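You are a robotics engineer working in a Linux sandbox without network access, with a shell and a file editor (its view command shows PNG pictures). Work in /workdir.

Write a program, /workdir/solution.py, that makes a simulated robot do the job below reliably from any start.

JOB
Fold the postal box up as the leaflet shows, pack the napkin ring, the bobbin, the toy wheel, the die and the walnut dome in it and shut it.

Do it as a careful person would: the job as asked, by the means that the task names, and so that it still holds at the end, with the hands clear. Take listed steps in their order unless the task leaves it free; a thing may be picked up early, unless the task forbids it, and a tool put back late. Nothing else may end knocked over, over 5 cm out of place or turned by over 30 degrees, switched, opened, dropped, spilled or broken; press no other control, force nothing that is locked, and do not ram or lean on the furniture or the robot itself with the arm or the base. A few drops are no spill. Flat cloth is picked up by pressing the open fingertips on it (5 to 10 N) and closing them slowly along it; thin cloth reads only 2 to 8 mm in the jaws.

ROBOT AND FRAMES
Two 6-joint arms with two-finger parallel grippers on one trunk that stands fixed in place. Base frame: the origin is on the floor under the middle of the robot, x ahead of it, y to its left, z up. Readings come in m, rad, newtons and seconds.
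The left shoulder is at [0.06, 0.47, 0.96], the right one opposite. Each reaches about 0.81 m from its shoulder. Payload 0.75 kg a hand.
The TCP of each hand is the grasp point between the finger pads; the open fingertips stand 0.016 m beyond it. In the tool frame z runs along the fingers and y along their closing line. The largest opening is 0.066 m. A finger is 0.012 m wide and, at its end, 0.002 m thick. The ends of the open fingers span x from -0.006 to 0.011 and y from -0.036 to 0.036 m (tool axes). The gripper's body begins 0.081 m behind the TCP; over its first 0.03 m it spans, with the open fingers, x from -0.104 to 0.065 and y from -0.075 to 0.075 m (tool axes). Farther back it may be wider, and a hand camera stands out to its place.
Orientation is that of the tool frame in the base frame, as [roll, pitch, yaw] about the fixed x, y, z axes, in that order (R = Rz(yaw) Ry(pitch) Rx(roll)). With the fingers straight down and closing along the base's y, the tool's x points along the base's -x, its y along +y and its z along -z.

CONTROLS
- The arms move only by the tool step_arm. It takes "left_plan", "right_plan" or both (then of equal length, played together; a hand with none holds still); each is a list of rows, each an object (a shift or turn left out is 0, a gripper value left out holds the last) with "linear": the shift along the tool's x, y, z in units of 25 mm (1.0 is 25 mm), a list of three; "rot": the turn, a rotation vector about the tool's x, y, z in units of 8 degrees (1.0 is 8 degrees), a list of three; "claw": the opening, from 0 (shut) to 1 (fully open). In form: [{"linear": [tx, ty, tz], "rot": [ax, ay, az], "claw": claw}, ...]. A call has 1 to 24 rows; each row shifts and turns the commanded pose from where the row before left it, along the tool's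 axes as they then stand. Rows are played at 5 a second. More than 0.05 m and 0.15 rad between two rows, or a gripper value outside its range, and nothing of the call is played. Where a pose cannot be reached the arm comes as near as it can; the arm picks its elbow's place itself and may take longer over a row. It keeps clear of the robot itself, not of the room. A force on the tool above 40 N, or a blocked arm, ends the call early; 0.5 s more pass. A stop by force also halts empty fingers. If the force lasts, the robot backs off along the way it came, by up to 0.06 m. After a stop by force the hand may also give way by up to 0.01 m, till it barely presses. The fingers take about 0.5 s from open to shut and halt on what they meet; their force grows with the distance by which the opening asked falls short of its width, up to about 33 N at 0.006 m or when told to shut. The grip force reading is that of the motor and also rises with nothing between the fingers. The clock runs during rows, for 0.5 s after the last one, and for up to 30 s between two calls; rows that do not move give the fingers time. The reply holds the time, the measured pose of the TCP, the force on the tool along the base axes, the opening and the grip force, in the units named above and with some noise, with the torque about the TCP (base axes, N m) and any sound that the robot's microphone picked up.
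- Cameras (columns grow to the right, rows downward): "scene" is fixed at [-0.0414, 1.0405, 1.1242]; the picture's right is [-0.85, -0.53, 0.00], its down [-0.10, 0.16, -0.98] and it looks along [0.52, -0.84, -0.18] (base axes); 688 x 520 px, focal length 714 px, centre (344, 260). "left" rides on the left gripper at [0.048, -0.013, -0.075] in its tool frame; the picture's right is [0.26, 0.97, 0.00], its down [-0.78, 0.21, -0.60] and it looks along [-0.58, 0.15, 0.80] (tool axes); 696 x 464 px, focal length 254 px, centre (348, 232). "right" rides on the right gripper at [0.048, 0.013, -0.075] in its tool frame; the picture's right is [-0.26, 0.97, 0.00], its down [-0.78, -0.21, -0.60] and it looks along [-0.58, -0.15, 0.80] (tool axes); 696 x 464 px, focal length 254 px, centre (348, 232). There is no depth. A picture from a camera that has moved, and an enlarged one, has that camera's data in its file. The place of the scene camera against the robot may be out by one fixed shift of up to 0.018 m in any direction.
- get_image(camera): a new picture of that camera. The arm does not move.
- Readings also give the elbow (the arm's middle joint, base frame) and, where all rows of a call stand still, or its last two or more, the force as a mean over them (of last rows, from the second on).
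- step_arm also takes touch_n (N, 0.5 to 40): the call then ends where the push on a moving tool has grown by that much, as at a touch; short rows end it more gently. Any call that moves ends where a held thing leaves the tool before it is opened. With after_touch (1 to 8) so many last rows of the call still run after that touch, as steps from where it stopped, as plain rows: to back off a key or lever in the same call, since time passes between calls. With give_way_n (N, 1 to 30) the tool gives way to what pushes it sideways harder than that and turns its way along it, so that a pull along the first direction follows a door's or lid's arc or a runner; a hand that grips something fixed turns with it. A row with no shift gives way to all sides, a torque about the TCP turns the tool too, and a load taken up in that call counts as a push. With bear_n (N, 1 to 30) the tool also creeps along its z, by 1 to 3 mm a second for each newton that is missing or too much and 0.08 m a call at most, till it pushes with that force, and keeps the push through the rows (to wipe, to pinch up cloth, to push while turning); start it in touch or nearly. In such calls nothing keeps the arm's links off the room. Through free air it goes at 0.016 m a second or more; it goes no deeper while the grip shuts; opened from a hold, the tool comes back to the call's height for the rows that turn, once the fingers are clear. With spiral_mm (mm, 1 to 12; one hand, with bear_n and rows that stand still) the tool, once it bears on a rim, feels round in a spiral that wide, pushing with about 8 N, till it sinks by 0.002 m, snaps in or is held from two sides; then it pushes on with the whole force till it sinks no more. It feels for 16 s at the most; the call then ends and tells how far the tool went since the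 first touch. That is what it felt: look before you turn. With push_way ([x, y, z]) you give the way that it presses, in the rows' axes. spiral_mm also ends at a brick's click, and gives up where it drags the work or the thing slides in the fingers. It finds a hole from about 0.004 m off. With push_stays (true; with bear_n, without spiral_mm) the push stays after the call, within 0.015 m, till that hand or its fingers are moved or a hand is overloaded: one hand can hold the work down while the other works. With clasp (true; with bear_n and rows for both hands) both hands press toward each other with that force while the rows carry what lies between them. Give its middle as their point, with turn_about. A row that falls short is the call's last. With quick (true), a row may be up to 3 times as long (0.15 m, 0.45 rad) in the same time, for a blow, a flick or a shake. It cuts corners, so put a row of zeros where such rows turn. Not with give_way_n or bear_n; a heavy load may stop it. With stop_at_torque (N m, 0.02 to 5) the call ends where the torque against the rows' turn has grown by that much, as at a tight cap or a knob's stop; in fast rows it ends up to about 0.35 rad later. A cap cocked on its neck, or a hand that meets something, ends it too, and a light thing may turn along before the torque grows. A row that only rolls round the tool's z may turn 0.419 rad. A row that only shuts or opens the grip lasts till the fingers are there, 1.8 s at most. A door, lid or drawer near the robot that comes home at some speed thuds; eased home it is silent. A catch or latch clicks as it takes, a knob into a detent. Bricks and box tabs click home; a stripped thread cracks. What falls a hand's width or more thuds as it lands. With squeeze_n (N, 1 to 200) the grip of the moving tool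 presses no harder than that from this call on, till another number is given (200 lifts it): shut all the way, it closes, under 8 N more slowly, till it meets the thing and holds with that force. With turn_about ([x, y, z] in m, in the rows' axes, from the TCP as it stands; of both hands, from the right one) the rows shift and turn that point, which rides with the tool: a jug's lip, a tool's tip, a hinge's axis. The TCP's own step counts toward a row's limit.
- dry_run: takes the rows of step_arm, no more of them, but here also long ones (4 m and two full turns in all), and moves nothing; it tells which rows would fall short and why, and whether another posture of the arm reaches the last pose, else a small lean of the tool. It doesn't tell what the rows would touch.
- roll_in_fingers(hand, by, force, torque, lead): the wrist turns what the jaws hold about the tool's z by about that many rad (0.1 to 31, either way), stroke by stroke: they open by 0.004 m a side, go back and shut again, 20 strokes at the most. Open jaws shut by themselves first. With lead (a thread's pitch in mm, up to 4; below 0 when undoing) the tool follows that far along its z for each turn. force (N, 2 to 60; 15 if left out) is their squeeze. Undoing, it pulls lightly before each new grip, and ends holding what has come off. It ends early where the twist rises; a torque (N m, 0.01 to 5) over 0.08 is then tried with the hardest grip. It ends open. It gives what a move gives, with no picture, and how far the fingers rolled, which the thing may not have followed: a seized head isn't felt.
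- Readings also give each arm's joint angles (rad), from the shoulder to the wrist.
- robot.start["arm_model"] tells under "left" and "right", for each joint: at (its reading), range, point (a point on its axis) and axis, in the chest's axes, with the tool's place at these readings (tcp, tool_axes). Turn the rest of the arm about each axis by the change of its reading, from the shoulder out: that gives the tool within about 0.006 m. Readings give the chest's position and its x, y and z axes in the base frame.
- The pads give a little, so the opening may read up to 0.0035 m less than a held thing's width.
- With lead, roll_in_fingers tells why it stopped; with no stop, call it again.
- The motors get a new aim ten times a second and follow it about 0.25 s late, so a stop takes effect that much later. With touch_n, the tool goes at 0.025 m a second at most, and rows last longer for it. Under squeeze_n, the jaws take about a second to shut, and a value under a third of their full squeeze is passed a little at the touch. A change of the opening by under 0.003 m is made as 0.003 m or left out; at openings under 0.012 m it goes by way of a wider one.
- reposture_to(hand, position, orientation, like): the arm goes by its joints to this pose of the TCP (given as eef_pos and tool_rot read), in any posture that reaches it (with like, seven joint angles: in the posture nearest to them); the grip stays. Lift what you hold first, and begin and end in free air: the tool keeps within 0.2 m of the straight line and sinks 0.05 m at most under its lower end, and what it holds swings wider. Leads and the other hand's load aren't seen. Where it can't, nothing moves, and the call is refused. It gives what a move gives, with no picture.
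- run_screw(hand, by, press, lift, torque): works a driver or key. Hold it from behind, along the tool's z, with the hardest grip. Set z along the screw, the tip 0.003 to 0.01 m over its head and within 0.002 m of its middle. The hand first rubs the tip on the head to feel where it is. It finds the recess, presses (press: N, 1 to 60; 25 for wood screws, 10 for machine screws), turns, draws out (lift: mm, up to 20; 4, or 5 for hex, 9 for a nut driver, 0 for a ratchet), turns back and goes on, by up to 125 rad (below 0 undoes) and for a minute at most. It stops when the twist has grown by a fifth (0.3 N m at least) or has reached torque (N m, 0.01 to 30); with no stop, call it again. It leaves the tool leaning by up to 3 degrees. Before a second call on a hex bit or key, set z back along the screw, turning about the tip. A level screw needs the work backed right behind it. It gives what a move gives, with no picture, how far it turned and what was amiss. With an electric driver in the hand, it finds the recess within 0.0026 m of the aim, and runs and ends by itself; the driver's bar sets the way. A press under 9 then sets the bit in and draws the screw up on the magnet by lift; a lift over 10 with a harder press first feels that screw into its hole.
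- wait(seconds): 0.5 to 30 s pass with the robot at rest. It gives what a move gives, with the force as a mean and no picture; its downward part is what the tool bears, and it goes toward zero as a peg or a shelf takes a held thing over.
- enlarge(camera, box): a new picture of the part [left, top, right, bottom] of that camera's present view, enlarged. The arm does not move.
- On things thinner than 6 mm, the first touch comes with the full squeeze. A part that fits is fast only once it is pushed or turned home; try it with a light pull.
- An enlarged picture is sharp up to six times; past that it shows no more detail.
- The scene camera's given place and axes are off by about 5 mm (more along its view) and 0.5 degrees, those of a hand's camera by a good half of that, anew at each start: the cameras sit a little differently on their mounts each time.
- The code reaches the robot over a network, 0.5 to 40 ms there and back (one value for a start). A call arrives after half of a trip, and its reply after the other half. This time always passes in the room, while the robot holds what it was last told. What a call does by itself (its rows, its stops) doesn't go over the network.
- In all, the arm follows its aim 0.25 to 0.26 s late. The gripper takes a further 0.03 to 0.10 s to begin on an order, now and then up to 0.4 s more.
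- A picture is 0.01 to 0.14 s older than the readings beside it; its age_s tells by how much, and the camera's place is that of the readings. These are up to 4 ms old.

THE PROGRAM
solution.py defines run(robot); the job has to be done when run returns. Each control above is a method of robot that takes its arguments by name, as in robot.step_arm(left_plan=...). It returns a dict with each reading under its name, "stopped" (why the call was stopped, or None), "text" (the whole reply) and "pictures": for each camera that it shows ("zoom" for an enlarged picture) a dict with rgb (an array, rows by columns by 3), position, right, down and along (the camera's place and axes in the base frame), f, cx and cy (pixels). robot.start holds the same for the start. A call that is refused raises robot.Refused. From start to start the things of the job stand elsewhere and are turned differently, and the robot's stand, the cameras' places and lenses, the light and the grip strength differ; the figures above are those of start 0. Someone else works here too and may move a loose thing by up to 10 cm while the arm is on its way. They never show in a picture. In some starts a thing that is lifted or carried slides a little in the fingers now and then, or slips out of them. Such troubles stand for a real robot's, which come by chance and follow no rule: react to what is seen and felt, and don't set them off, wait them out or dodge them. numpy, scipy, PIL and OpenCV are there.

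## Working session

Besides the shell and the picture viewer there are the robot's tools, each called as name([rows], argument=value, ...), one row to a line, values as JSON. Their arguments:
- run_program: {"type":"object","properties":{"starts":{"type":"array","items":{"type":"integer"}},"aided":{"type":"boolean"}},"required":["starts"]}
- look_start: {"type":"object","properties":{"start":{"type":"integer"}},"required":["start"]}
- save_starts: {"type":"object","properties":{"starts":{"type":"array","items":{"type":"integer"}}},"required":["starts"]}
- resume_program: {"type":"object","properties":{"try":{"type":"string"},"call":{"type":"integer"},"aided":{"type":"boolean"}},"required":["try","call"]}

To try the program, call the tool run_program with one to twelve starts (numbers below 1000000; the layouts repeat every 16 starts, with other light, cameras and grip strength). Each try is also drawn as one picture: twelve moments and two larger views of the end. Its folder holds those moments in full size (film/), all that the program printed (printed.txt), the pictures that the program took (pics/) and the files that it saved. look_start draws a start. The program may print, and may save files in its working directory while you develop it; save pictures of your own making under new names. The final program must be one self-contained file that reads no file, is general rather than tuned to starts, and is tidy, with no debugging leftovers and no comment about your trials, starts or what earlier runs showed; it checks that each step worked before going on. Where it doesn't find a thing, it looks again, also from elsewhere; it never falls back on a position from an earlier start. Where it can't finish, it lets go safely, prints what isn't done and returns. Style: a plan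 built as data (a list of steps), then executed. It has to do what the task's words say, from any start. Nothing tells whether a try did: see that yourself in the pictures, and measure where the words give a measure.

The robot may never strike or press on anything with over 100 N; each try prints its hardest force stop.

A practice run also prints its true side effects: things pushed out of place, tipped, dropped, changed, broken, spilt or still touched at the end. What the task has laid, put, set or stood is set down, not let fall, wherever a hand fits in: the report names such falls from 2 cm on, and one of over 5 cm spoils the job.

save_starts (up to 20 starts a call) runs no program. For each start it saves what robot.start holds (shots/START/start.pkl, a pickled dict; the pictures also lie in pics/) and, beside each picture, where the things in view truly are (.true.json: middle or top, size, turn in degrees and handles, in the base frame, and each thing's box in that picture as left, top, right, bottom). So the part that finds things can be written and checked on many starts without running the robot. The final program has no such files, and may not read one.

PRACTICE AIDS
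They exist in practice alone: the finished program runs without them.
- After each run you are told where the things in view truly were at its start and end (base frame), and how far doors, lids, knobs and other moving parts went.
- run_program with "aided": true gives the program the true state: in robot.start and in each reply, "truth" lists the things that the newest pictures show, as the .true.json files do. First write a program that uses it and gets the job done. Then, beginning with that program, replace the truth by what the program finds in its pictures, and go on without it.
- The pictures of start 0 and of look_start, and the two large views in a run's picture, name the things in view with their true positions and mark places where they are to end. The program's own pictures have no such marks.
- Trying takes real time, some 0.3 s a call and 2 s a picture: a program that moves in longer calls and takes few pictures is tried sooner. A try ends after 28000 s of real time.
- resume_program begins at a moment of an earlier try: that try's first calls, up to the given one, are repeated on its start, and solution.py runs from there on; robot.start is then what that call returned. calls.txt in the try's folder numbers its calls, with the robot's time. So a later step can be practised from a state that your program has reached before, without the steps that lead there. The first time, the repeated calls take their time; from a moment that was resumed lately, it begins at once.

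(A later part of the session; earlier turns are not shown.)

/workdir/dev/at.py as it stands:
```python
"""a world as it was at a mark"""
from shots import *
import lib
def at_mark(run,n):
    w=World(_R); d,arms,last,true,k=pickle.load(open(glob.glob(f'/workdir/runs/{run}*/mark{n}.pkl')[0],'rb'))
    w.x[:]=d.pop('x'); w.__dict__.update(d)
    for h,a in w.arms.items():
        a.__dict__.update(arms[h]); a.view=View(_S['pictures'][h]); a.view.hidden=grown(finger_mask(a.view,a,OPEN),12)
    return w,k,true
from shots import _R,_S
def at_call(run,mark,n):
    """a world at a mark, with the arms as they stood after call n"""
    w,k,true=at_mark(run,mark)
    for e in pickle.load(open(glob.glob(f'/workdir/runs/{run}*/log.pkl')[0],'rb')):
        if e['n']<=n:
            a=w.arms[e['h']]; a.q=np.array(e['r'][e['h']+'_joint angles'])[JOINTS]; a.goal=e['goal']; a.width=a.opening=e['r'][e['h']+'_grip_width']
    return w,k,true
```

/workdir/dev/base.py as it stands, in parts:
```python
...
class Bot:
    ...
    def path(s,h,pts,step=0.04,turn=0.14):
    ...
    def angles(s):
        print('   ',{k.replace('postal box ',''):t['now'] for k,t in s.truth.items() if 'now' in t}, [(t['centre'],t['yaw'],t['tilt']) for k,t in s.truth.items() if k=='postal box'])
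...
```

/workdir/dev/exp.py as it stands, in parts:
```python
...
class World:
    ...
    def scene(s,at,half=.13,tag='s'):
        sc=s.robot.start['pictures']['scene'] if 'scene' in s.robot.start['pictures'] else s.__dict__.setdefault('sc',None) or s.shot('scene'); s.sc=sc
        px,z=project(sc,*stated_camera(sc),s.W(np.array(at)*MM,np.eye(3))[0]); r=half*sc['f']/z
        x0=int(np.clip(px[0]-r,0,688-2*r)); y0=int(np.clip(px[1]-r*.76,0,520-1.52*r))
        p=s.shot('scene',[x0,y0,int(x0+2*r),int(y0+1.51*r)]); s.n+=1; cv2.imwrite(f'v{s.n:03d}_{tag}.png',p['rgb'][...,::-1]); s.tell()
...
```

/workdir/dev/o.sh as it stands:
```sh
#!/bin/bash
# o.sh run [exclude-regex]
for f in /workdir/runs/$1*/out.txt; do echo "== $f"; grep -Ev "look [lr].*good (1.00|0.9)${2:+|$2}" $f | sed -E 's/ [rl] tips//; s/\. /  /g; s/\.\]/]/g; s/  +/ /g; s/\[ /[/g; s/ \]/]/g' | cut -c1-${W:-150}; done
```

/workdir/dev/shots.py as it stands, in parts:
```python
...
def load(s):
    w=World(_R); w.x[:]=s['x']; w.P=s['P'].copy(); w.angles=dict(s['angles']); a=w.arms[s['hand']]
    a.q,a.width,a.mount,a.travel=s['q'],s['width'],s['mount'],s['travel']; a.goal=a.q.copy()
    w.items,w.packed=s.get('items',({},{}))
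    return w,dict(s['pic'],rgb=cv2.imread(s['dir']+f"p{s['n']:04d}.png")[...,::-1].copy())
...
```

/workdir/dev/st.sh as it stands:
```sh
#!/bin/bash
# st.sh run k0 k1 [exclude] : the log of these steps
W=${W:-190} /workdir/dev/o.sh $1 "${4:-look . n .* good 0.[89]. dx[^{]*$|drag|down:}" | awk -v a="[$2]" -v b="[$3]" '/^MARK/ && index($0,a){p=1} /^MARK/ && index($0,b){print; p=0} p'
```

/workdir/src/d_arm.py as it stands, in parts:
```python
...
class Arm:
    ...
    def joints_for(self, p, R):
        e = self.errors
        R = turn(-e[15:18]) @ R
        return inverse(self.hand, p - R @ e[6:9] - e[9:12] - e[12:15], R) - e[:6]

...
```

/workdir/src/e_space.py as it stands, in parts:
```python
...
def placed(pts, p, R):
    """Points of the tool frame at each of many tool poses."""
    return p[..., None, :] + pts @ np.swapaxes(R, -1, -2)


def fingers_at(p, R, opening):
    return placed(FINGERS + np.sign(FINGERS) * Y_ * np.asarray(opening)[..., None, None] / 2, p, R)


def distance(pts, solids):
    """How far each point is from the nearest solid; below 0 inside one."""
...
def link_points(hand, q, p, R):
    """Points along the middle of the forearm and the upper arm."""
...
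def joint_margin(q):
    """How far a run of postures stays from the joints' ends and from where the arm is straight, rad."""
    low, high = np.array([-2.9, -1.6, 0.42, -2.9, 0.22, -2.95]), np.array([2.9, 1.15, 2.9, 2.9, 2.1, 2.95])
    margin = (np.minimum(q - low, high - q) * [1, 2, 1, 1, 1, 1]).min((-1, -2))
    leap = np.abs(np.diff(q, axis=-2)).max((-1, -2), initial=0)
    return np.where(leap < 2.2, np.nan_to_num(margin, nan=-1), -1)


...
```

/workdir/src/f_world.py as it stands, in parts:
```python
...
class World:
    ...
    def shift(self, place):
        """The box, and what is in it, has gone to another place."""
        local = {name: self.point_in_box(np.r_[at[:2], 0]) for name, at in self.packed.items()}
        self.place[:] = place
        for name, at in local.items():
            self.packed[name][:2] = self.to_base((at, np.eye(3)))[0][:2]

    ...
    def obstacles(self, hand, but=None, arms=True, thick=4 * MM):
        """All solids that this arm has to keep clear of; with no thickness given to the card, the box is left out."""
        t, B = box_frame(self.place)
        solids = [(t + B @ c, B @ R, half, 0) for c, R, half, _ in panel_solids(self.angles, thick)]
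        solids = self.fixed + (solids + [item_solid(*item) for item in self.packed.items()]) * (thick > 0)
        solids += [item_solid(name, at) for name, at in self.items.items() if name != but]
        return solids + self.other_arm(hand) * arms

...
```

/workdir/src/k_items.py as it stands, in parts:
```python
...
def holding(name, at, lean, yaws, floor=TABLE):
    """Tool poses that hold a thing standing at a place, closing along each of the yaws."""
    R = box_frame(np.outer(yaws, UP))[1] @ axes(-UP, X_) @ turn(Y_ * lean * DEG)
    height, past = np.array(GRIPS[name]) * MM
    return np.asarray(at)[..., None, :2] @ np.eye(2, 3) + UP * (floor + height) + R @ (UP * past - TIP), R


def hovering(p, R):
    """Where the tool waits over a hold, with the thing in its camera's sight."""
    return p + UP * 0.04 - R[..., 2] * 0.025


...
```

```bash
cd /workdir && for r in runs/10[345]_start*; do s=$(basename $r); echo "$s: $(dev/st.sh $s 21 23 'xxx' 2>/dev/null | grep -E 'pin:|lid (50|60):|^ T|route|doubt' | sed -E 's/ route from.*(right|left) cost.*\{(.*)\}/[\2]/; s/ [0-9]+ pin: \[([-0-9.]+).*F \[(.*)\].*/pin \1 F \2/; s/ [0-9]+ lid ([0-9]+): \[([^]]*)\].*lag \[(.*)\] F \[(.*)\].*/top\1 \2 lag \3 F \4/' | grep -oE "^\[.*\]|^pin.*|^top.*|back wall'?: \(?[-0-9]+|[{ ]'?lid'?: \(?[-0-9]+" | tr '\n' ';' | cut -c1-330)"; done
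```

```text
103_start0: 
103_start10: ['grip': (0, 1, 12), 'top': 50];pin -27.8 F 0 3 24;top50 -216.3 -1.2 172 lag 2.2 1.2 -0.1 F -3 1 -6;['figures': (1, 15, 34)];pin 0.9 F -0 3 24;
103_start11: ['grip': (0, 1, 12), 'top': 50];pin -24 F 1 3 26;top50 -214.6 -0.6 171.8 lag 1.3 0.6 -0.2 F -2 1 -5;['figures': (1, 28, 34)];pin 0.5 F 1 7 19;
103_start12: ['grip': (-25, 1, 12), 'top': 60];pin -23.6 F 1 -2 25;top60 -182.8 -25.9 191.9 lag 1.3 0.9 -0.9 F -4 1 -8;['figures': (1, 28, 24)];pin -1.5 F -1 -3 22;
103_start13: 
103_start14: 
103_start15: 
103_start2: 
103_start4: 
103_start6: ['grip': (-25, 1, 12), 'top': 60];pin -23.8 F 2 10 18;top60 -182.6 -23.3 193.3 lag 1.2 -1.7 -2.3 F -6 1 -7;['figures': (1, 28, 24)];{lid: -1;pin 23.8 F 0 10 14;
103_start8: 
103_start9: 
104_start0: 
104_start13: ['grip': (0, 1, 24), 'top': 50];pin -27 F -2 6 23;top50 -215.9 -0.4 171.2 lag 2.5 0.4 0.4 F -3 1 -5;['figures': (1, 28, 34)];{lid: -1;pin 25.2 F 2 4 23;back wall': (29; 'lid': (0;
104_start14: 
104_start15: ['grip': (0, 1, 12), 'top': 50];pin -1.3 F 0 2 23;top50 -214.4 0.2 171.9 lag 0.8 -0.2 -0.2 F -5 1 -4;['figures': (1, 28, 34)];{lid: -1;pin 23.7 F -1 7 18;
104_start2: ['grip': (0, 1, 12), 'top': 50];pin 1.3 F 1 3 21;top50 -214.4 0.7 172 lag 0.7 -0.6 -0.2 F -0 2 -7;['figures': (1, 15, 24)];{lid: -1;pin 26.7 F 2 3 22;{lid: 0;
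104_start4: ['grip': (-25, 1, 24), 'top': 50];pin -24.3 F -0 1 28;top50 -216.9 -24.2 170.6 lag 3.8 -0.8 0.9 F -3 -0 -5;['figures': (1, 28, 24)];{lid: -1;pin 25 F -2 9 25;
104_start8: ['grip': (0, 1, 12), 'top': 50];pin -25.5 F -0 0 24;top50 -216.2 1.2 171.2 lag 2.5 -1.2 0.5 F -5 2 -2;['figures': (1, 28, 34)];{lid: -1;pin 26.9 F 0 3 18;back wall': (29; 'lid': (3;
104_start9: ['grip': (-25, 1, 24), 'top': 50];pin -24.1 F 1 8 19;top50 -216.4 -25.7 172.7 lag 1.6 0.6 -0.6 F -2 -0 -7;['figures': (1, 28, 24)];pin 0 F -1 10 24;
105_start16: ['grip': (0, 1, -12), 'top': 60];pin -0.3 F 8 6 16;top60 -185.9 -0.7 193.4 lag 4 0.6 -2.2 F -4 7 -7;['figures': (-1, 0, 34)];{lid: -1;pin 29.4 F 5 1 13;
105_start17: ['grip': (0, 1, 24), 'top': 50];pin -23.9 F -0 1 24;top50 -216 -0.1 171.3 lag 2.4 0.1 0.5 F -2 1 -6;['figures': (1, 28, 34)];pin -2.3 F -1 4 16;
105_start19: ['grip': (0, 1, 12), 'top': 50];pin 0.7 F 2 7 23;top50 -214.4 -1.9 166.4 lag 0.8 1.9 5.3 F 1 1 -12;['figures': (1, 28, 34)];{lid: 13;pin 26.3 F 2 5 18;back wall': (2; 'lid': (37;{lid: 38;back wall: 1;['figures': (1, 0, 34)];['figures': (1, 0, 34)];back wall': (0; 'lid': (40;
105_start21: ['grip': (-25, 1, 12), 'top': 60];pin 0.4 F 1 -2 23;top60 -182.4 -26.6 190.5 lag 0.8 1.6 0.6 F -4 2 -6;['figures': (1, 28, 24)];{lid: -1;pin 25.6 F 3 11 21;
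105_start22: 
105_start30: ['grip': (0, 1, 0), 'top': 60];pin 0.9 F -2 -1 26;top60 -183.1 -2.6 192.5 lag 1.6 2.6 -1.5 F -2 9 -9;['figures': (-1, 0, 34)];{lid: -1;pin 28.4 F 7 7 22;
```

```bash
cd /workdir && ls runs/105_start19 | head -20; sed -n 775,783p runs/105_start19/calls.txt | cut -c1-400; dev/st.sh 105_start19 19 21 'xxx' | cut -c1-150 | tail -32
```

```text
calls.txt
film
film.png
log.pkl
mark107.pkl
mark127.pkl
mark169.pkl
mark188.pkl
mark210.pkl
mark241.pkl
mark25.pkl
mark271.pkl
mark316.pkl
mark415.pkl
mark458.pkl
mark494.pkl
mark543.pkl
mark569.pkl
mark622.pkl
mark679.pkl
775 1460.0 s step_arm
776 1460.0 s get_image
777 1461.6 s step_arm
778 1463.3 s step_arm
779 1464.5 s step_arm
780 1466.9 s step_arm
781 1468.6 s step_arm
782 1470.3 s step_arm
783 1471.4 s step_arm
MARK 721 1359s 979s [19] fold the lid flap to 25 degrees
 route from [0.33 0.328] 53 -> here right cost 0.00 score 1.30 {'most': 44} (-1, 0)
 728 touch: [-264.3 0.4 1.4] [-330.1 0.3 -1.6] lag [-0.3 -0.3 0.4] F [0 -1 7] w 65.9/66.0 sq 0
 731 down: [-265 0.1 0.6] [-327.7 0.3 -1.9] lag [0.6 0.1 0.9] F [-3 -1 23] w 62.8/62.8 sq 0
 733 pry 3 60.1: [-265.4 -0.2 0.6] [-325.5 -0 3.9] lag [-0 0.4 1.2] F [-9 -0 26] w 60.1/51.4 sq 15
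 734 pry 12 58.6: [-265.8 0.1 1] [-323.1 0.3 12.9] lag [0.2 0.2 1.1] F [-8 2 26] w 58.5/51.4 sq 16
 735 pry 21 55.8: [-265.6 0 1.1] [-318.1 0.1 21] lag [0.2 0.3 1.2] F [-8 -1 28] w 56.2/48.3 sq 10
 736 pry 30 52.3: [-265.4 0.1 1.2] [-310.8 0.2 27.2] lag [-0.2 0.2 1.5] F [-9 -0 28] w 52.3/45.2 sq 8
 737 pry 39 47.4: [-266.7 0.4 1.9] [-303 0.2 31.3] lag [0.7 0 1.2] F [-10 -1 31] w 46.8/41.4 sq 10
 738 roll 44 105 34.0: [-268.2 0.1 1.9] [-298 -0.1 32.2] lag [4.8 0.3 -1.6] F [-14 0 34] w 42.5/34.0 sq 12
 T 744 {lid flap: 40}
MARK 744 1403s 1006s [20] fold the lid flap to 50 degrees
 route from [0.332 0.33] 53 -> here right cost 0.00 score 1.30 {'most': 44} (-1, 0)
 751 touch: [-257.4 0.2 1.1] [-323.2 0.1 -2.2] lag [-0.4 -0.2 -0.4] F [-1 -3 16] w 65.9/66.0 sq 0
 753 down: [-257.4 0.2 1] [-323.2 0.1 -2.3] lag [-0 0 -0.3] F [-3 -0 20] w 65.9/65.9 sq 0
 754 roll 11 60 54.5: [-257.8 -0.1 0.9] [-310.7 -0.1 10.7] lag [-0.2 0.2 0.2] F [-2 0 18] w 53.8/54.5 sq 0
 755 roll 24 79 49.4: [-257.7 0 1] [-303.4 -0 21.1] lag [0.2 0.2 0.5] F [-5 0 20] w 49.9/49.4 sq 0
 756 roll 34 94 44.3: [-257.8 0.1 1.1] [-295.3 0.1 26.3] lag [0.4 0.1 0.6] F [-5 -0 20] w 45.2/44.3 sq 0
 757 roll 44 109 38.1: [-257.9 0.2 1.5] [-284.5 0.2 26.7] lag [-0.2 -0.1 1.3] F [-4 -0 22] w 36.7/38.1 sq 0
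 T 763 {lid flap: 57}
 doubt 3.0 763 look r n 161 good 0.88 dx [-1.7 0 0.2] err [3.1 -4.1] -0.2 {'lid flap': (58, 57)}
MARK 763 1435s 1024s [21] lift the lid
```

```bash
cd /workdir && grep -n "doubt" runs/105_start19/out.txt | tail -5 | cut -c1-200; sed -n '/\[23\]/,$p' runs/105_start30/out.txt | cut -c1-210 | head -135
```

```text
420:  doubt 6.5  788 look r n 322 good 0.90 dx [ 4.1 -2.   0.1] err [ 1.5 -4.2] -0.2 {'back wall': (1, None), 'lid': (12, None), 'lid flap': (55, 54)}
429:  doubt 4.4  806 look r n 428 good 0.89 dx [-7.1  1.9  0.6] err [ 2.1 -3.9] 0.3 {'back wall': (2, None), 'lid': (37, None)}
431:  doubt 5.2  811 look r n 314 good 0.98 dx [-1.4 -0.3  0.2] err [ 3.  -3.9] -0.0 {'back wall': (-1, 1), 'lid': (39, 38)}
434:  doubt 4.1  813 look r n 313 good 0.98 dx [-0.2 -0.2 -0.1] err [ 3.2 -4.1] -0.2 {'back wall': (-1, 1), 'lid': (39, 38)}
441:  doubt 4.7  825 look l n 243 good 0.89 dx [1.9 1.6 0.2] err [ 2.7 -7.1] -0.2 {'back wall': (0, 1), 'lid': (40, 38)}
MARK 923 1708s 1223s  [23] pack the napkin ring
  route from [-0.015  0.481] 91 -> here left cost 0.00 score 0.94 {} 
  926 spot napkin ring 0.92 moved [1.5 2.2] err [-4.9 -2.1] {'wal': 12.6, 'toy': 15.5, 'bob': 13.3, 'die': 13.3, 'nap': 5.9}
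 929 took napkin ring: l tips [ 296.1 -167.1 11.3] [ 256.2 -166.3 11.4] lag [ 0.5 3. -3.6] F [1. 2. 2.] w 40.0/0.0 sq 15
   T 933 {left back ear: 88, back wall: 32, right back ear: 88, napkin ring: (0.511, -0.047, 0.814, 1)}
  933 look l n 30 good 1.00 dx [-0.1 -1.4  0.5] err [3.8 6.9] 0.2 
 937 left napkin ring: l tips [ -9. -47.5 69.7] [-50.3 -4.3 69.7] lag [-1. -1. 5.3] F [-6. -6. -2.] w 59.8/60.0 sq 0
MARK 937 1738s 1240s  [24] pack the bobbin
  route from [-0.015  0.48 ] 91 -> here left cost 0.00 score 1.06 {} 
   T 940 {napkin ring: (0.511, -0.048, 0.757, 0)}
  940 spot bobbin 0.94 moved [0.  1.5] err [-3.8 -1.4] {'wal': 10.5, 'toy': 12.5, 'bob': 2.5, 'die': 15.1}
 943 took bobbin: l tips [ 197.3 -208.8 21.2] [ 229.5 -209.4 20.9] lag [ 1.8 4.5 -2.7] F [1. 2. 1.] w 32.2/0.0 sq 15
   T 946 {bobbin: (0.474, -0.016, 0.818, 1)}
  946 look l n 117 good 0.96 dx [ 1.3 -1.3 -0.5] err [3.2 5.9] 0.2 
 950 left bobbin: l tips [-27.8 10.2 78.1] [24.6 9.1 78.5] lag [-1.1 -1.2 6.3] F [-6. -5. -2.] w 52.4/52.2 sq 0
MARK 950 1766s 1257s  [25] pack the toy wheel
  route from [-0.016  0.479] 91 -> here left cost 0.00 score 1.27 {} 
   T 955 {lid: 0, bobbin: (0.472, -0.017, 0.759, 0)}
  955 spot toy wheel 0.91 moved [-1.5  0. ] err [ 0.5 -0.1] {'wal': 10.3, 'toy': 4.4, 'die': 11.1}
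 958 took toy wheel: r tips [-357.6 -187.2 4.9] [-329.1 -159.6 5. ] lag [-0.5 -0.8 0.6] F [-0. 0. 2.] w 39.7/0.0 sq 15
 965 left toy wheel: r tips [-369.9 -190.4 65.6] [-326.7 -149.1 65.8] lag [ 0.7 -0.7 3.7] F [ 1. -7. -2.] w 59.8/59.7 sq 0
Trying to pack the toy wheel: there is no way to carry the toy wheel.
  doubt 0.7  970 look r n 232 good 0.99 dx [ 1.5 -0.6 -0.1] err [2.7 4.5] 0.1 
  975 look r n 153 good 0.95 dx [-0.4  0.5 -0.6] err [2.9 4.8] 0.1 
  items wal 2.7 0.91 [-0.9  2.2] die 3.5 0.88 [-1.9  3.7] toy 29.5 0.18 [-184.9  342.7]
  977 look r n 286 good 0.91 dx [ 0.2 -1.5  0.1] err [2.7 4.8] -0.0 
  items wal 2.7 0.91 [-0.7  2.2] toy 3.0 0.92 [2.3 0.2] die 3.5 0.88 [-1.7  3.7]
  route from [-0.017  0.478] 91 -> here left cost 0.00 score 1.27 {} 
  982 spot toy wheel 0.95 moved [0. 0.] err [2.3 0.2] {'wal': 8.9, 'toy': 2.6, 'die': 5.8}
 985 took toy wheel: r tips [-327.9 -184.9 5. ] [-361.6 -164.5 4.9] lag [ 0.4 -0.7 0.7] F [-1. 5. 2.] w 39.4/0.0 sq 14
   T 989 {back wall: 31, box: (0.474, -0.015, 89.0, 0), napkin ring: (0.508, -0.049, 0.757, 0), toy wheel: (0.442, -0.054, 0.807, 1)}
  989 look r n 95 good 0.89 dx [ -7.9 -12.2   0.2] err [ 2.  37.1] 0.4 
Trying to pack the toy wheel: there is no way to carry the toy wheel.
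   T 992 {toy wheel: (0.441, -0.055, 0.753, 0)}
  doubt 0.7  992 look r n 162 good 0.90 dx [32.7  1.4  0.2] err [2.5 5.4] 0.8 
  997 look l n 139 good 0.99 dx [ 1.5  0.2 -0.5] err [2.5 4.2] 0.8 
  items wal 2.0 0.93 [1.  1.3] die 2.5 0.90 [-3.5  2.8] toy 9.1 0.68 [-0.5 -1.2]
  1001 look r n 152 good 0.97 dx [-0.6 -0.3 -0.2] err [2.4 4.6] 0.8 
  items wal 2.0 0.93 [1.1 0.9] die 2.5 0.90 [-3.4  2.4] toy 7.2 0.84 [-0.4  2.4]
MARK 1001 1888s 1320s  [26] pack the die
  route from [-0.016  0.476] 90 -> here left cost 0.00 score 0.94 {} 
  1005 spot die 0.91 moved [ 1.5 -0.7] err [-1.9  1.7] {'wal': 6.5, 'die': 3.6}
 1008 took die: l tips [ 299.2 -249.8 11.5] [ 270.1 -251.9 11.4] lag [-0.6 2.2 -1.1] F [2. 4. 2.] w 29.1/0.0 sq 16
 1014 left die: l tips [ 267.7 -235.2 61.8] [ 224.9 -210.8 62.1] lag [ 0.5 -2.8 7.9] F [-3. -9. -3.] w 49.3/49.1 sq 0
   T 1016 {die: (0.711, 0.225, 0.755, 0)}
  1016 spot die 0.93 moved [-3.   0.7] err [-2.6  0.5] {'wal': 8.5, 'die': 3.0}
 1019 took die: l tips [ 247.6 -248.5 11.8] [ 224.6 -230.6 11.7] lag [ 2.5 2.3 -1.4] F [1. 3. 2.] w 29.1/0.0 sq 15
   T 1023 {die: (0.508, -0.047, 0.818, 0)}
  1023 look l n 95 good 0.97 dx [ 0.5 -0.9  0.1] err [2.2 4.5] 0.8 
   CLIP 1029 row 1 (row 1: the arm can't take that pose from this posture; short by 0.0 m and 0.087 rad)
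 1030 left die: l tips [ -9.7 -42.3 42.6] [-22.3 5.4 42.1] lag [-11. -12.6 31.3] F [-4. -6. -3.] w 49.3/49.1 sq 0
MARK 1030 1947s 1359s  [27] pack the walnut dome
  route from [-0.017  0.476] 90 -> here left cost 0.00 score 0.66 {} 
Trying to pack the walnut dome: the left arm fell short.
   T 1036 {napkin ring: (0.502, -0.056, 0.757, 0), bobbin: (0.466, -0.006, 0.759, 0), die: (0.506, -0.055, 0.786, 0)}
  doubt 0.8  1036 look l n 183 good 0.97 dx [ 1.8  0.2 -0.2] err [2.4 3.7] 0.8 
  1039 look: no fit
  items wal 3.9 0.89 [-0.4  0.3]
  route from [-0.018  0.476] 90 -> here left cost 0.15 score 0.66 {} 
  1041 spot walnut dome 0.92 moved [-0.8  1.5] err [-1.2  1.8] {'wal': 2.1}
 1044 took walnut dome: l tips [ 137.3 -154.  5.5] [ 164.7 -181.3 5.4] lag [3.5 0.6 0.4] F [1. 2. 1.] w 38.7/0.0 sq 17
   T 1047 {walnut dome: (0.441, -0.004, 0.818, 0)}
  1047 look l n 67 good 0.93 dx [0.2 0.  0.1] err [2.4 3.6] 0.8 
   STOP 1053 stopped in row 1 (left hand): the force on the tool passed its limit at 40 N (the readings are from after the stop); the
Trying to pack the walnut dome: a move of the left arm was stopped in row 1 (left hand): the force on the tool passed its limit at 40 N (the readings are from after the stop); the commanded pose is now the meas
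   T 1058 {bobbin: (0.476, -0.009, 0.759, 0), toy wheel: (0.443, -0.062, 0.753, 0), walnut dome: (0.426, -0.007, 0.762, 95)}
  doubt 0.8  1058 look l n 129 good 0.97 dx [-0.1  1.2 -0.1] err [2.7 4.2] 0.3 
  1063 look r n 141 good 0.85 dx [-0.8 -0.5 -0.1] err [2.5 4.8] 0.1 
  items wal 10.4 0.78 [-3.   5.2]
MARK 1063 2006s 1395s  [28] shut the lid
  route from [-0.017  0.477] 90 -> here right cost 0.00 score 1.04 {'figures': (-1, 0, 32)} 
Trying to shut the lid: the toy wheel slipped out.
   T 1067 {lid flap: 58}
  doubt 8.8  1067 look r n 270 good 0.92 dx [ 2.   0.  -0.4] err [1.1 4.2] 0.7 {'back wall': (30, 31), 'lid': (0, 0)}
  route from [-0.018  0.476] 91 -> here right cost 0.07 score 1.04 {'figures': (-1, 15, 32)} 
  1073 look l n 120 good 1.00 dx [ 0.3  1.1 -0.2] err [1.7 3.7] 0.4 
 1079 pin: l tips [84.5 1. 43.9] [81.8 1.1 45.5] lag [ 0.1 -1. 2.2] F [ 4. 6. 21.] w 3.1/4.0 sq 0
 1082 swing [73. 8.]: r tips [-124.9 -3.1 169.5] [-124.9 3.5 171.2] lag [0.9 0.4 1.5] F [-3. 6. 0.] w 6.8/6.0 sq 0
 1083 swing [88. 48.]: r tips [-37.6 -2.6 97.6] [-37.7 3.7 99.2] lag [-2. 0.1 -5. ] F [ 1. -3. 3.] w 6.5/6.0 sq 0
 1085 level: r tips [-29.1 -4.5 75.9] [-29.1 1.5 77.5] lag [-0.7 2.1 -9.3] F [-7. 7. 7.] w 6.2/6.0 sq 0
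   T 1089 {lid: 63, back wall: 91, left back ear: 90, right back ear: 90, left side: 89, right side: 89, box: (0.478, -0.015, 89.0, 0), napkin ring: (0.505, -0.054, 0.757, 0), toy wheel: (0.446, -0.061, 0.753, 
  1089 look l n 164 good 0.96 dx [-4.   3.9  0.2] err [1.6 6.8] 0.9 {'lid': (66, 63), 'lid flap': (58, 58)}
 1091 on lid: l tips [ 42.7 -0.3 101.6] [95. -0.3 95.4] lag [ 5.3 0. -13.6] F [-5. -4. 5.] w 52.7/52.0 sq 1
 1100 braced: r tips [-92.9 -1.9 28. ] [-138.4 2.9 0.1] lag [ 0.9 2.1 -0.1] F [ 3. -8. 24.] w 53.6/56.0 sq 0
 1101 tuck 13: l tips [32.9 -2. 88.3] [84.9 -1.9 82.6] lag [ 0.1 1.9 -5.3] F [7. 5. 5.] w 52.4/52.0 sq 0
 1102 tuck 5: l tips [24.4 -0.6 85.1] [76.5 -0.4 79.4] lag [ 0.9 0.4 -4.4] F [8. 3. 5.] w 52.4/52.0 sq 1
 1103 tuck -2: l tips [15.4 -0. 82. ] [67.8 -0. 76.4] lag [ 3.1 -0. -3.4] F [9. 2. 4.] w 52.7/52.0 sq 1
 1104 tuck -5: l tips [13.3 0.5 80.5] [66. 0.4 74.8] lag [ 2.2 -0.5 -2.8] F [10. 4. 5.] w 53.0/52.0 sq 2
 1107 tucked: l tips [12.9 0.7 80.4] [65.3 0.7 75.1] lag [ 2.8 -0.7 -2.9] F [ 5. -0. 7.] w 52.7/52.0 sq 1
 1112 entered: l tips [12.8 0.8 78.8] [64. 0.4 64.9] lag [ 6.3 -0.8 -15.3] F [5. 1. 5.] w 53.0/52.0 sq 2
 1113 clear: l tips [11.4 0.5 76.9] [77.3 0.2 80.6] lag [ 7.9 -0.6 -13.2] F [2. 6. 8.] w 66.0/66.0 sq 0
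 1118 home: l tips [10.6 -0.3 74.3] [76.5 -0.7 78.6] lag [ 10.2 0. -25.6] F [ 7. 10. 25.] w 66.0/66.0 sq 0
 1120 off: l tips [12.1 0.6 91.8] [77.9 0.3 96.5] lag [-1.3 -0.8 2.2] F [ 1. -0. -2.] w 66.0/66.0 sq 0
   T 1123 {lid: 45, back wall: 50, left back ear: 88, right back ear: 88, lid flap: 66, left side: 88, right side: 88, box: (0.466, -0.016, 93.0, 0), napkin ring: (0.497, -0.051, 0.757, 0), bobbin: (0.467, -0.0
  doubt 9.8  1123 look: no fit
  doubt 9.7  1127 look l n 244 good 0.91 dx [11.8 -6.5  0.2] err [3.9 4.6] 0.5 {'back wall': (41, None), 'lid': (56, 45)}
  route from [-0.017  0.47 ] 93 -> here right cost 0.00 score 1.21 {'figures': (-1, 0, 32)} 
  1130 look l n 94 good 0.84 dx [0.7 0.1 0.2] err [3.9 3.9] 0.5 
 1136 pin: l tips [86.9 -1.1 43.6] [81.4 -1.1 44.8] lag [-0.9 1. 1.3] F [-2. -2. 18.] w 5.6/4.0 sq 2
 1141 braced: r tips [-88.8 -2.4 38.3] [-138.1 -3.  7.1] lag [-1.2 2.6 -9.3] F [-3. 2. 26.] w 58.3/56.0 sq 5
   T 1144 {lid flap: 60, back wall: 83, left back ear: 89, right back ear: 89, lid: 43}
  1144 look l n 139 good 0.96 dx [-0.7  0.4 -0.3] err [2.1 3.2] 0.4 {'lid': (38, 43), 'lid flap': (68, 60)}
 1146 on lid: l tips [101. -6.4 95.7] [ 51.4 -6.4 101.2] lag [ -1.8 6.1 -13.7] F [ 3. -2. 8.] w 49.9/52.0 sq 0
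 1147 tuck 13: l tips [88.5 -2. 78.5] [36.9 -2.6 83.6] lag [-3.5 2.3 -1. ] F [5. 2. 2.] w 51.8/52.0 sq 0
 1148 tuck 5: l tips [71.3 3.4 79.1] [19.8 3.2 84.9] lag [ 5.8 -3.3 -4.2] F [8. 5. 5.] w 51.8/52.0 sq 0
 1149 tuck -2: l tips [63. 1.9 81.4] [11.6 2.3 87.7] lag [ 7.2 -2.2 -8.8] F [9. 4. 7.] w 51.8/52.0 sq 0
 1150 tuck -5: l tips [60.3 1.5 81.4] [ 8.9 1.8 87.9] lag [ 6.9 -1.8 -9.7] F [10. 4. 9.] w 51.8/52.0 sq 0
 1153 tucked: l tips [61.5 1.4 79.2] [ 9.8 1.8 85.2] lag [ 6.1 -1.7 -7.3] F [ 8. 2. 15.] w 52.1/52.0 sq 0
 1158 entered: l tips [64.3 1.7 60.9] [14.2 2. 74.2] lag [ 5.5 -2. -11. ] F [3. 0. 3.] w 51.8/52.0 sq 0
 1159 clear: l tips [81. -6.4 94. ] [15.4 -5.7 90.7] lag [ 4. 5.7 -27. ] F [15. 8. 17.] w 65.7/66.0 sq 0
 1164 home: l tips [78.9 -7.8 90.5] [13.3 -7.7 87.6] lag [ 7.3 7.1 -38.4] F [18. 10. 32.] w 65.7/66.0 sq 0
   STOP 1165 stopped in row 2 (left hand): the force on the tool passed its limit at 40 N (the readings are from after the stop); the
 1169 off: l tips [ 77.7 -6.5 110.6] [ 11.8 -7.2 108.3] lag [ 0.9 -1.1 -0.2] F [-1. -1. -2.] w 66.0/66.0 sq 0
   T 1172 {lid: 44, left lid wing: 90, right lid wing: 93, back wall: 44, lid flap: 75, left back ear: 88, right back ear: 88, left side: 89, box: (0.476, 0.001, 92.0, 0), napkin ring: (0.506, -0.035, 0.757, 0)
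  doubt 9.1  1172 look l n 337 good 0.80 dx [-15.3   7.9   0.1] err [1.5 0.7] 0.7 {'back wall': (48, 44), 'lid': (41, 44)}
  doubt 10.0  1175 look l n 319 good 0.87 dx [-0.4  1.1  0.4] err [2.4 1.2] 0.8 {'back wall': (47, None), 'lid': (42, 44)}
Traceback (most recent call last):
  File "/workdir/dev/rig.py", line 108, in go
    OPT['step']=k; OPT['level']=levels.get(k,1); mark(w,k,plan[k].what); carry_out(w,P,plan[k:])
                                                                         ~~~~~~~~~^^^^^^^^^^^^^^
  File "/workdir/src/m_run.py", line 49, in carry_out
    raise Failed(f"could not {step.what}")
lib.Failed: could not shut the lid
```

View /workdir/runs/105_start17/film.png

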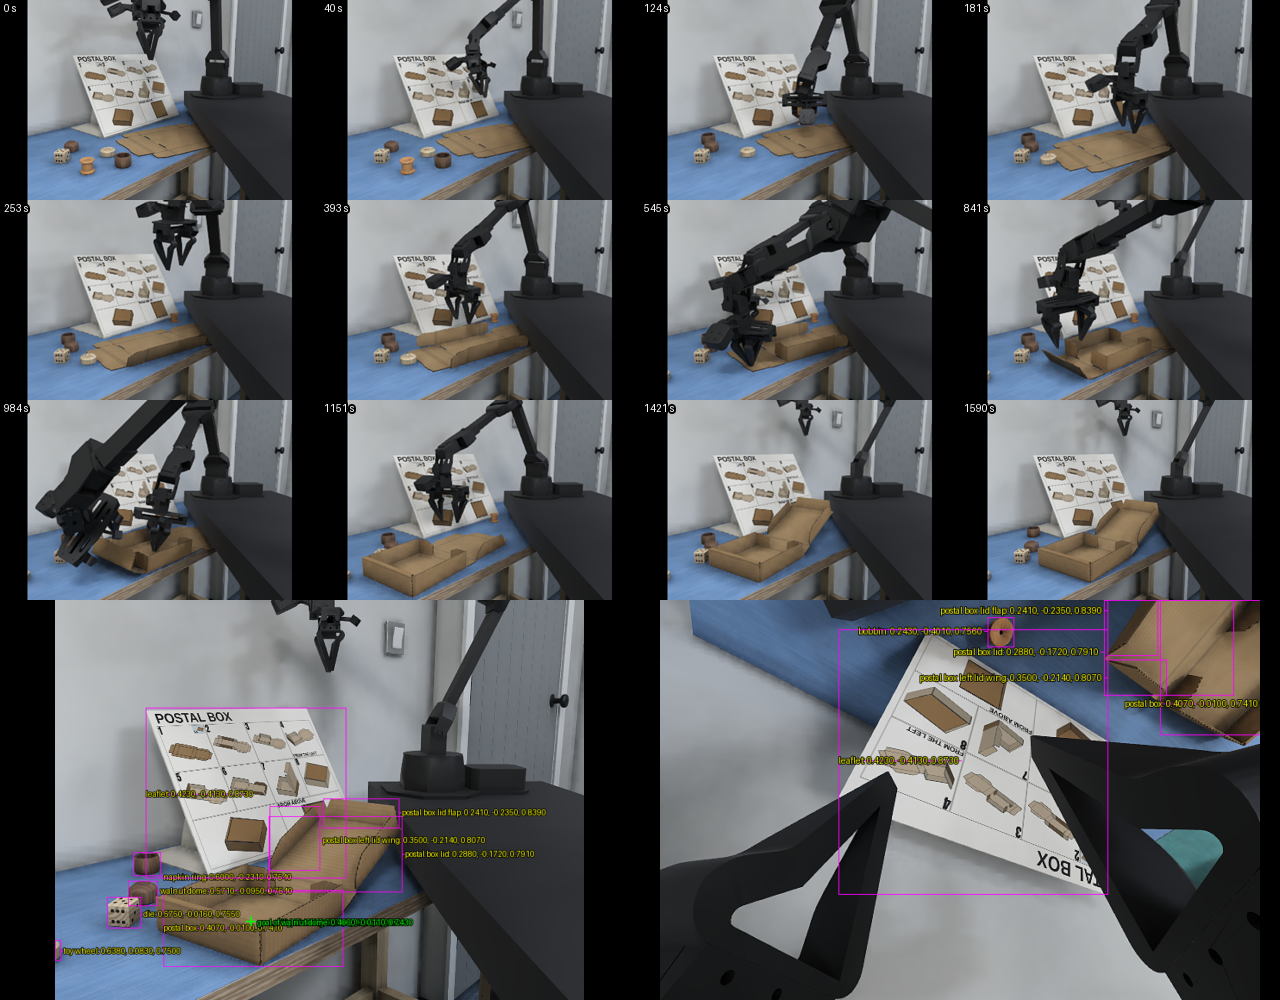

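```bash
cd /workdir && cat src/h_things.py && cat > /tmp/r1.py <<'E'
import sys; sys.path.insert(0,'/workdir/dev')
from at import *
w,k,true=at_mark('105_start17',746)
print(w.items, w.place)
for s in w.fixed[3:]: print(s[0].round(3),s[2].round(3),s[1][:,2].round(2))
w.shift(np.array([.409,-.008,54*DEG])); w.angles['back wall']=24*DEG
w.items['napkin ring']=np.array([.602,-.230,0]); name='napkin ring'
for hand in HANDS:
  for lean in (0,12,24,34,42,49,56,63,70):
    best=None
    for sg in (1,-1):
      p,R=holding(name,w.items[name],lean*sg,YAWS); p,R=np.stack([p,hovering(p,R)],1),np.stack([R,R],1)
      q=w.arms[hand].joints_for(p,R); solids=w.obstacles(hand,but=name,arms=False,thick=HALF)
      g=np.array([joint_margin(q)/.12,distance(placed(BODY,p,R),solids).min((1,2))/.02,distance(fingers_at(p,R,.064),solids).min((1,2))/.006,(distance(link_points(hand,np.nan_to_num(q),p,R),solids).min((1,2))-.035)/.02,(placed(CORNERS,p,R)[...,2].min((1,2))-TABLE)/.02])
      j=g.min(0).argmax(); print(hand,lean*sg,round(YAWS[j]/DEG),g[:,j].round(2))
E
OMP_NUM_THREADS=1 python /tmp/r1.py | grep -v "^left.*-8.33"
```

```text
# ---------------------------------------------------------------- finding the things

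PROFILES = {"napkin ring": [((16, 0), (19, 0), (21, 9), (21, 19), (19, 28), (16, 28))],     # radius and height, mm
            "bobbin": [((17, 0), (17, 3)), ((11, 0), (11, 32)), ((17, 29), (17, 32))],
            "toy wheel": [((20.5, 0), (20.5, 16)), ((8, 0), (8, 20))],
            "die": [((21, 0), (21, 30))],
            "walnut dome": [((20, 0), (20, 12), (16, 21), (10, 28))]}
LOOKS = {"napkin ring": (-0.6, 0.24, -1.5), "bobbin": (-0.04, 0.57, -0.14), "toy wheel": (0.22, 0.2, -0.1),
         "die": (0.22, 0.16, 0), "walnut dome": (-0.24, 0.3, -0.1)}                         # as Search.looks gives them


def circle(step, start=0.0):
    return np.array([level(start + a * DEG) for a in range(0, 361, step)])


def item_bodies(name, at, floor=TABLE):
    """A thing's convex parts."""
    rim = circle(90, at[2] + np.pi / 4) if name == "die" else circle(20)
    arcs = [rim[k:k + 3] for k in range(0, 18, 2)] if name == "napkin ring" else [rim]
    return [np.vstack([(arc * radius + UP * height) * MM for radius, height in part]) + np.r_[at[:2], floor]
            for part in PROFILES[name] for arc in arcs]


class Search:
    """A hand's picture, prepared for finding the named things on the table or on the card."""

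    def __init__(self, world, hand, view, names, q=None):
        arm, self.world, self.view = world.arms[hand], world, view
        self.camera, corners = world.camera(hand, arm.pose(q)), np.array(list(product((-1, 1), repeat=3)))
        solids = world.fixed + world.other_arm(hand) * (q is None)
        known = [np.maximum(c + corners * half @ R.T, (-9, -9, TABLE)) for c, R, half, _ in solids]
        for name, at in {**world.items, **world.packed}.items():
            known += item_bodies(name, at) * (name not in names)
        card = view.mask(*world.to_box(self.camera), world.angles, 1)
        known = grown(view.drawn(*self.camera, known), 4) | grown(card, 4) & grown(1 - card, 4)
        known |= grown(finger_mask(view, arm, arm.width if q is None else OPEN), 12)
        known[:8] = known[-8:] = known[:, :8] = known[:, -8:] = 1
        foreign, plain = ramp(view.warmth, -0.3, -0.05), (card > known) & (view.warmth > 0.3)
        if plain.any():
            red = np.log(cv2.GaussianBlur(view.pic["rgb"].astype("f4"), (0, 0), 1.5) + 4) @ np.float32([1, -1.6, 0.6])
            red, pale = red - np.median(red[plain]), np.percentile(view.warmth[plain], 30) - view.warmth
            glow = ramp(view.light / np.median(view.light[plain]), 1.1, 1.3) * ramp(-pale, 0.08, 0.14)
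            foreign = np.where(card, np.max([ramp(red, 0.04, 0.08), ramp(pale, 0.05, 0.11), glow], 0), foreign)
        self.evidence = (2 * foreign - 1) * (1 - known)

    def window(self, name, at):
        """The part of the picture round a thing, with the thing's silhouette and a band round it."""
        mask = self.view.drawn(*self.camera, item_bodies(name, at))
        x, y, width, height = cv2.boundingRect(mask)
        band = max(2, (width + height) // 18)
        part = np.s_[max(y - band, 0):y + height + band, max(x - band, 0):x + width + band]
        return part, mask[part] > 0, grown(mask[part], band) > mask[part]

    def score(self, name, at):
        part, mask, band = self.window(name, at)
        return (self.evidence[part][mask].sum() - self.evidence[part][band].sum()) / max(mask.sum() + band.sum(), 60)

    def fit(self, name, at, steps=(6, 3, 1.5, 0.7)):
        """The place near another where a thing's silhouette fits best, and how well (up to 1)."""
        turns = np.arange(0, 90 if name == "die" else 1, 15) * DEG
        best = max((self.score(name, np.r_[at[:2], yaw]), *at[:2], yaw) for yaw in turns)
        moves = np.diag([MM, MM, 2.5 * DEG])[:2 + (name == "die")]
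        for step in steps:
            for _ in range(4):
                best, last = max(best, *((self.score(name, to), *to) for to in best[1:] + step * np.r_[moves, -moves])), best
                if best == last:
                    break
        return best[0], np.array(best[1:])

    def looks(self, name, at):
        """A thing's brightness against the table's, its warmth, and the brightness of its top's middle against the rest."""
        part, mask, band = self.window(name, at)
        light, warmth, known = np.log(self.view.light[part] + 4), self.view.warmth[part], self.evidence[part] != 0
        top = self.view.drawn(*self.camera, [np.r_[at[:2], TABLE + ITEMS[name][1] * MM] + 8 * MM * circle(60)])[part] > 0
        own = np.percentile(light[mask & known], 75)
        return own - np.percentile(light[band], 80), np.median(warmth[mask & known]), np.median(light[top]) - own if top.any() else 0

    def judge(self, names, near):
        """For each name: how badly it suits the blob at a place, how well its silhouette fits, and where."""
        fits = [(name, *self.fit(name, near, (6, 3, 1.5))) for name in names]
        unlike = [np.subtract(self.looks(name, at), LOOKS[name]) ** 2 @ (12, 70, 4) if score > 0.3 else 9 for name, score, at in fits]
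        return [(25 * (1 - score) + min(cost, 9), score, at) for cost, (_, score, at) in zip(unlike, fits)]

    def sightings(self, names):
        """What is made of each blob."""
        plane = on_table(self.view, self.camera[0] - UP * 0.014, self.camera[1], self.evidence)[0]
        free = (distance(GRID, [self.world.table]) < -0.008) & (distance(GRID + UP * 0.014, self.world.fixed) > 0.008)
        for _ in range(len(ITEMS) + 3):
            score, at, _ = best_spot(plane, [(0, shape([circle(20) * 0.02]))], free)
            if score < 0.3:
                break
            free &= np.linalg.norm(GRID[..., :2] - at, axis=2) > 0.03
            yield self.judge(names, at)


def identify(world, names, sightings, least=0.55):
    """Give the things the sightings that suit them best. Gives the names that are left without a good one."""
    blobs = []
    for best, sighting in sorted(((min(fits, key=lambda fit: fit[0]), fits) for fits in sightings), key=lambda both: both[0][0]):
        if all(np.linalg.norm((best[2] - at)[:2]) > 0.03 for at, _ in blobs):
            blobs.append((best[2], sighting))
    costs = np.array([[fit[0] for fit in sighting] for _, sighting in blobs]).reshape(-1, len(names))
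    fits = {names[j]: blobs[i][1][j] for i, j in zip(*linear_sum_assignment(costs))}
    note_items(world, fits)
    world.items.update({name: at for name, (_, score, at) in fits.items() if score > least})
    return [name for name in names if name not in fits or fits[name][1] <= least]


def find_items(world, names, near=None):
    """Look for these things round where they were last seen, or else near a place, and then all over the table."""
    pts = GRID[::8, ::8].reshape(-1, 3)
    pts = pts[(distance(pts, [world.table]) < -0.01) & (distance(pts + UP * 0.02, world.fixed) > 0.01)]
    unseen, sightings, missing = np.ones(len(pts)), [], names
    for attempt, least in enumerate((0.72, 0.66, 0.6, 0.55, 0.5, 0.45, 0.45)):
        last = np.array([world.items.get(name, near)[:2] for name in missing])
        hands = sorted(HANDS, key=lambda hand: np.linalg.norm(shoulder(hand)[:2] - last.mean(0)) + 0.1 * (hand == "left"))
        hand, apart = hands[attempt % 3 == 2], np.linalg.norm(pts[:, None, :2] - last, axis=2)
        world.rest(world.arms[hand].other.hand)
        worth = unseen * np.exp(-apart / (0.04 + 0.025 * attempt)).sum(1)
        view, shows = overlook(world, hand, pts, worth, 0.28 + 0.02 * attempt, TABLE + 0.13)
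        unseen *= 1 - 0.85 * shows
        if view:
            world.match(hand, view, searches=())
            sightings += Search(world, hand, view, names).sightings(names)
        missing = identify(world, names, sightings, least)
        if not missing:
            break
    for name in names:
        if name in world.items and world.boxed(world.items[name]):
            world.packed[name] = world.items.pop(name)
        elif name in missing:
            raise Failed(f"the {name} is not to be seen")


def spot(world, hand, name):
    """Measure a thing's place from close by. If it is gone, or is another thing, find all anew."""
    was, names = world.items[name], list(world.items)
    search = Search(world, hand, View(world.picture(hand)), [name])
    score, at = search.fit(name, was)
    costs = {other: fit[0] for other, fit in zip(names, search.judge(names, at))}
    note_spot(world, name, score, at, costs)
    if score > 0.55 and costs[name] < min(costs.values()) + 3:
        world.items[name] = at
    else:
        find_items(world, names)
        raise Moved(f"the {name} was not where it had been seen")


def survey(world):
    """Find everything, and with that the errors of both arms."""
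    views, names = first_looks(world), list(ITEMS)
    for hand in (views[-1][0], world.arms[views[-1][0]].other.hand, None):
        world.items = {}
        find_room(world, views)
        identify(world, names, [fits for by, q, view in views for fits in Search(world, by, view, names, q).sightings(names)])
        if hand:
            world.rest(world.arms[hand].other.hand)
            world.inspect(hand)
    find_items(world, names, world.to_base((X_ * 0.3, np.eye(3)))[0])
{'bobbin': array([ 0.2455, -0.397 ,  0.    ]), 'toy wheel': array([0.64109524, 0.08387994, 1.30899694]), 'die': array([ 0.577     , -0.0125    , -0.13089969]), 'walnut dome': array([ 0.5765, -0.0905,  0.    ]), 'napkin ring': array([ 0.601, -0.156,  0.   ])} [0.47238024 0.05768936 0.90881549]
[ 0.885 -0.806  1.592] [2.   0.5  1.15] [0. 0. 1.]
[-0.424 -1.064  0.296] [0.495 0.248 0.555] [0. 0. 1.]
[1.07  0.443 0.296] [0.495 0.248 0.555] [0. 0. 1.]
[ 0.467 -0.439  0.832] [0.21  0.075 0.155] [ 0.39 -0.36  0.85]
right 0 105 [-0.61 -1.31 -1.37  0.12  4.8 ]
right 0 105 [-0.61 -1.31 -1.37  0.12  4.8 ]
right 12 315 [ 1.25 -3.08 -2.06 -0.24  4.47]
right -12 150 [ 2.65 -2.32 -0.87 -0.67  4.06]
right 24 210 [-0.45 -0.45 -2.93  2.56  2.96]
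right -24 150 [ 4.24 -3.11 -3.08 -1.4   3.18]
right 34 210 [-1.32 -0.   -2.5   2.67  1.59]
right -34 30 [-1.12 -0.33 -2.85  2.65  2.37]
right 42 210 [-2.39  0.07 -2.17  2.79  0.47]
right -42 30 [-2.11 -0.01 -2.48  2.76  1.68]
right 49 225 [ 0.57 -0.02 -3.47  2.62 -0.5 ]
right -49 30 [-3.32  0.42 -2.17  2.59  1.06]
right 56 225 [-0.15  0.08 -3.44  2.51 -1.46]
right -56 45 [ 0.04  0.13 -3.47  2.7   0.43]
right 63 225 [-1.04 -0.06 -3.41  1.4  -2.38]
right -63 45 [-0.81  0.08 -3.43  1.64 -0.18]
right 70 225 [-2.09 -0.16 -3.38  0.22 -3.26]
right -70 45 [-1.83 -0.1  -3.4   0.48 -0.79]
```

```bash
cd /workdir && sed -n 95,158p src/g_survey.py; grep -n "leaflet" runs/105_start17/out.txt | head -3; python - <<'E'
import json,glob
for f in glob.glob('/workdir/shots/1/pics/*scene.true.json'):
    for t in json.load(open(f))['things']:
        if 'leaflet' in t['name']: print(t)
E
```

```text
    near, far = sorted(HANDS, key=lambda hand: np.linalg.norm(shoulder(hand) - t))
    worth = 1 + 2.0 * blank + 2.0 * (np.hypot(pts[:, 0] - 0.2, pts[:, 1] - 0.2 * away) < 0.11)
    for hand in (near, near, far, near, far):
        if len(views) < 3:
            world.rest(world.arms[hand].other.hand)
            view, shows = overlook(world, hand, placed(pts, *box_frame(world.place)), worth + 0.7 * blank, 0.44, 1.05)
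            if view and world.match(hand, view):
                views.append((hand, world.arms[hand].q, view))
            worth = worth * (1 - 0.9 * shows)
    if not views:
        raise Failed("the blank can't be made out")
    return views


def table_map(world, views):
    """For each cell of the table's plane: 1 if a view shows the table's blue, -1 if not; and the blue's slope."""
    t, B = box_frame(world.place)
    blank = shape((PANELS[name]["poly"] @ E[:, :2].T + at) @ B.T for name, (E, at) in panel_frames(world.angles).items())
    blank = cv2.warpAffine(blank, np.c_[np.eye(2), (t - GRID[0, 0])[1::-1] / CELL - SHAPE], GRID.shape[1::-1])
    found, slope = np.full(blank.shape, np.nan), np.zeros(GRID.shape)
    for hand, q, view in views:
        rgb = np.log(cv2.GaussianBlur(view.pic["rgb"].astype("f4"), (0, 0), 1.5) + 4)
        blue, shown = on_table(view, *world.camera(hand, world.arms[hand].pose(q)), rgb @ np.float32([-1, -1, 2]))
        beside = blue[shown & (grown(blank, 7) > grown(blank, 2))]
        if len(beside):
            blue = np.clip(blue - np.percentile(beside, 65), -0.35, 0)
            found = np.fmax(found, np.where(shown, 2 * ramp(blue, -0.22, -0.08) - 1, np.nan))
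            slope[..., :2] += np.dstack(np.gradient(blue)) * (grown(~shown | blank, 2) == 0)[..., None]
    return np.where(grown(blank, 2), 0, np.nan_to_num(found)), slope


def edge_towards(pts, slope, way, least, most):
    """How clearly, and how far out in a direction, the blue ends along a straight line."""
    drop = np.histogram(pts @ way, np.arange(least, most, CELL), weights=-slope @ way)[0]
    drop = np.convolve(drop, np.hanning(7), "same")
    return drop.max(), least + (drop.argmax() + 0.5) * CELL


def find_room(world, views):
    """The table's edges, the wall behind it, what stands beyond its ends, and the leaflet."""
    (found, slope), (t, B) = table_map(world, views), box_frame(world.place)
    close = slope.any(2) & (np.abs((GRID - t) @ B) < (0.75, 0.55, 1)).all(2)
    pts, slope, away = (GRID - t)[close], slope[close], np.sign(B[0, 1])

    def edges(angle):
        along, across = level(angle), level(angle + np.pi / 2) * away
        return np.array([edge_towards(pts, slope, *line) for line in (
            (-across, 0.06, 0.35), (across, 0.24, 0.5), (along, 0.25, 0.75), (-along, 0.3, 0.75))]).T

    angle = max(world.place[2] + np.arange(-25, 25.1, 0.5) * DEG, key=lambda a: edges(a)[0].sum())
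    (clear, (before, behind, *ends)), depth = edges(angle), 0.48
    behind = behind if clear[1] > 10 and abs(before + behind - depth) < 0.05 else depth - before
    ends = [sign * (end if sure > 10 else 0.6) for sign, end, sure in zip((-1, 1), ends[::-1], clear[:1:-1])]
    B, low, high = turn(UP * angle), -away * before, away * behind
    world.table = block((ends[0], low, -0.2), (ends[1], high, 0.3), B, t)
    world.fixed = ROBOT + [block((-2, high, -0.3), (2, high + away, 2), B, t)]
    world.fixed += [block((end + sign * 0.01, low, -1), (end + sign, high, 0.11), B, t) for end, sign in zip(ends, (-1, 1))]
    foot = np.array([(-0.21, 0, 0), (0.21, 0, 0), (0.21, 0.06, 0), (-0.21, 0.06, 0)])
    headings = angle + (away < 0) * np.pi + np.arange(-12, 13) * DEG
    depth = (GRID - t) @ B[:, 1] * away
    score, at, heading = best_spot(-found, [(a, shape([foot @ turn(UP * a).T])) for a in headings],
                                   (depth > 0.1) & (depth < behind - 0.05) & (np.abs((GRID - t) @ B[:, 0]) < 0.3))
    world.fixed.append(block((-0.21, -0.15, 0), (0.21, 0, 0.31), turn(UP * (heading + np.pi)) @ turn(X_ * 32 * DEG), np.r_[at, TABLE]))
    note_room(found, angle, before, behind, ends, score, at, heading)
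5:  room angle 43.5 before 0.122 behind 0.370 ends [-0.6   0.51] leaflet 0.48 [ 0.352 -0.34 ] 227
8:  room angle 44.0 before 0.122 behind 0.370 ends [-0.6   0.51] leaflet 0.48 [ 0.352 -0.34 ] 227
11:  room angle 45.2 before 0.122 behind 0.374 ends [-0.6   0.51] leaflet 0.47 [ 0.36 -0.34] 227
{'name': 'leaflet', 'centre': [0.423, -0.413, 0.873], 'size': [0.42, 0.193, 0.265], 'yaw': -132.0, 'tilt': 0, 'foot_top_z': [0.74, 1.005], 'box': [71, 152, 267, 337]}
```

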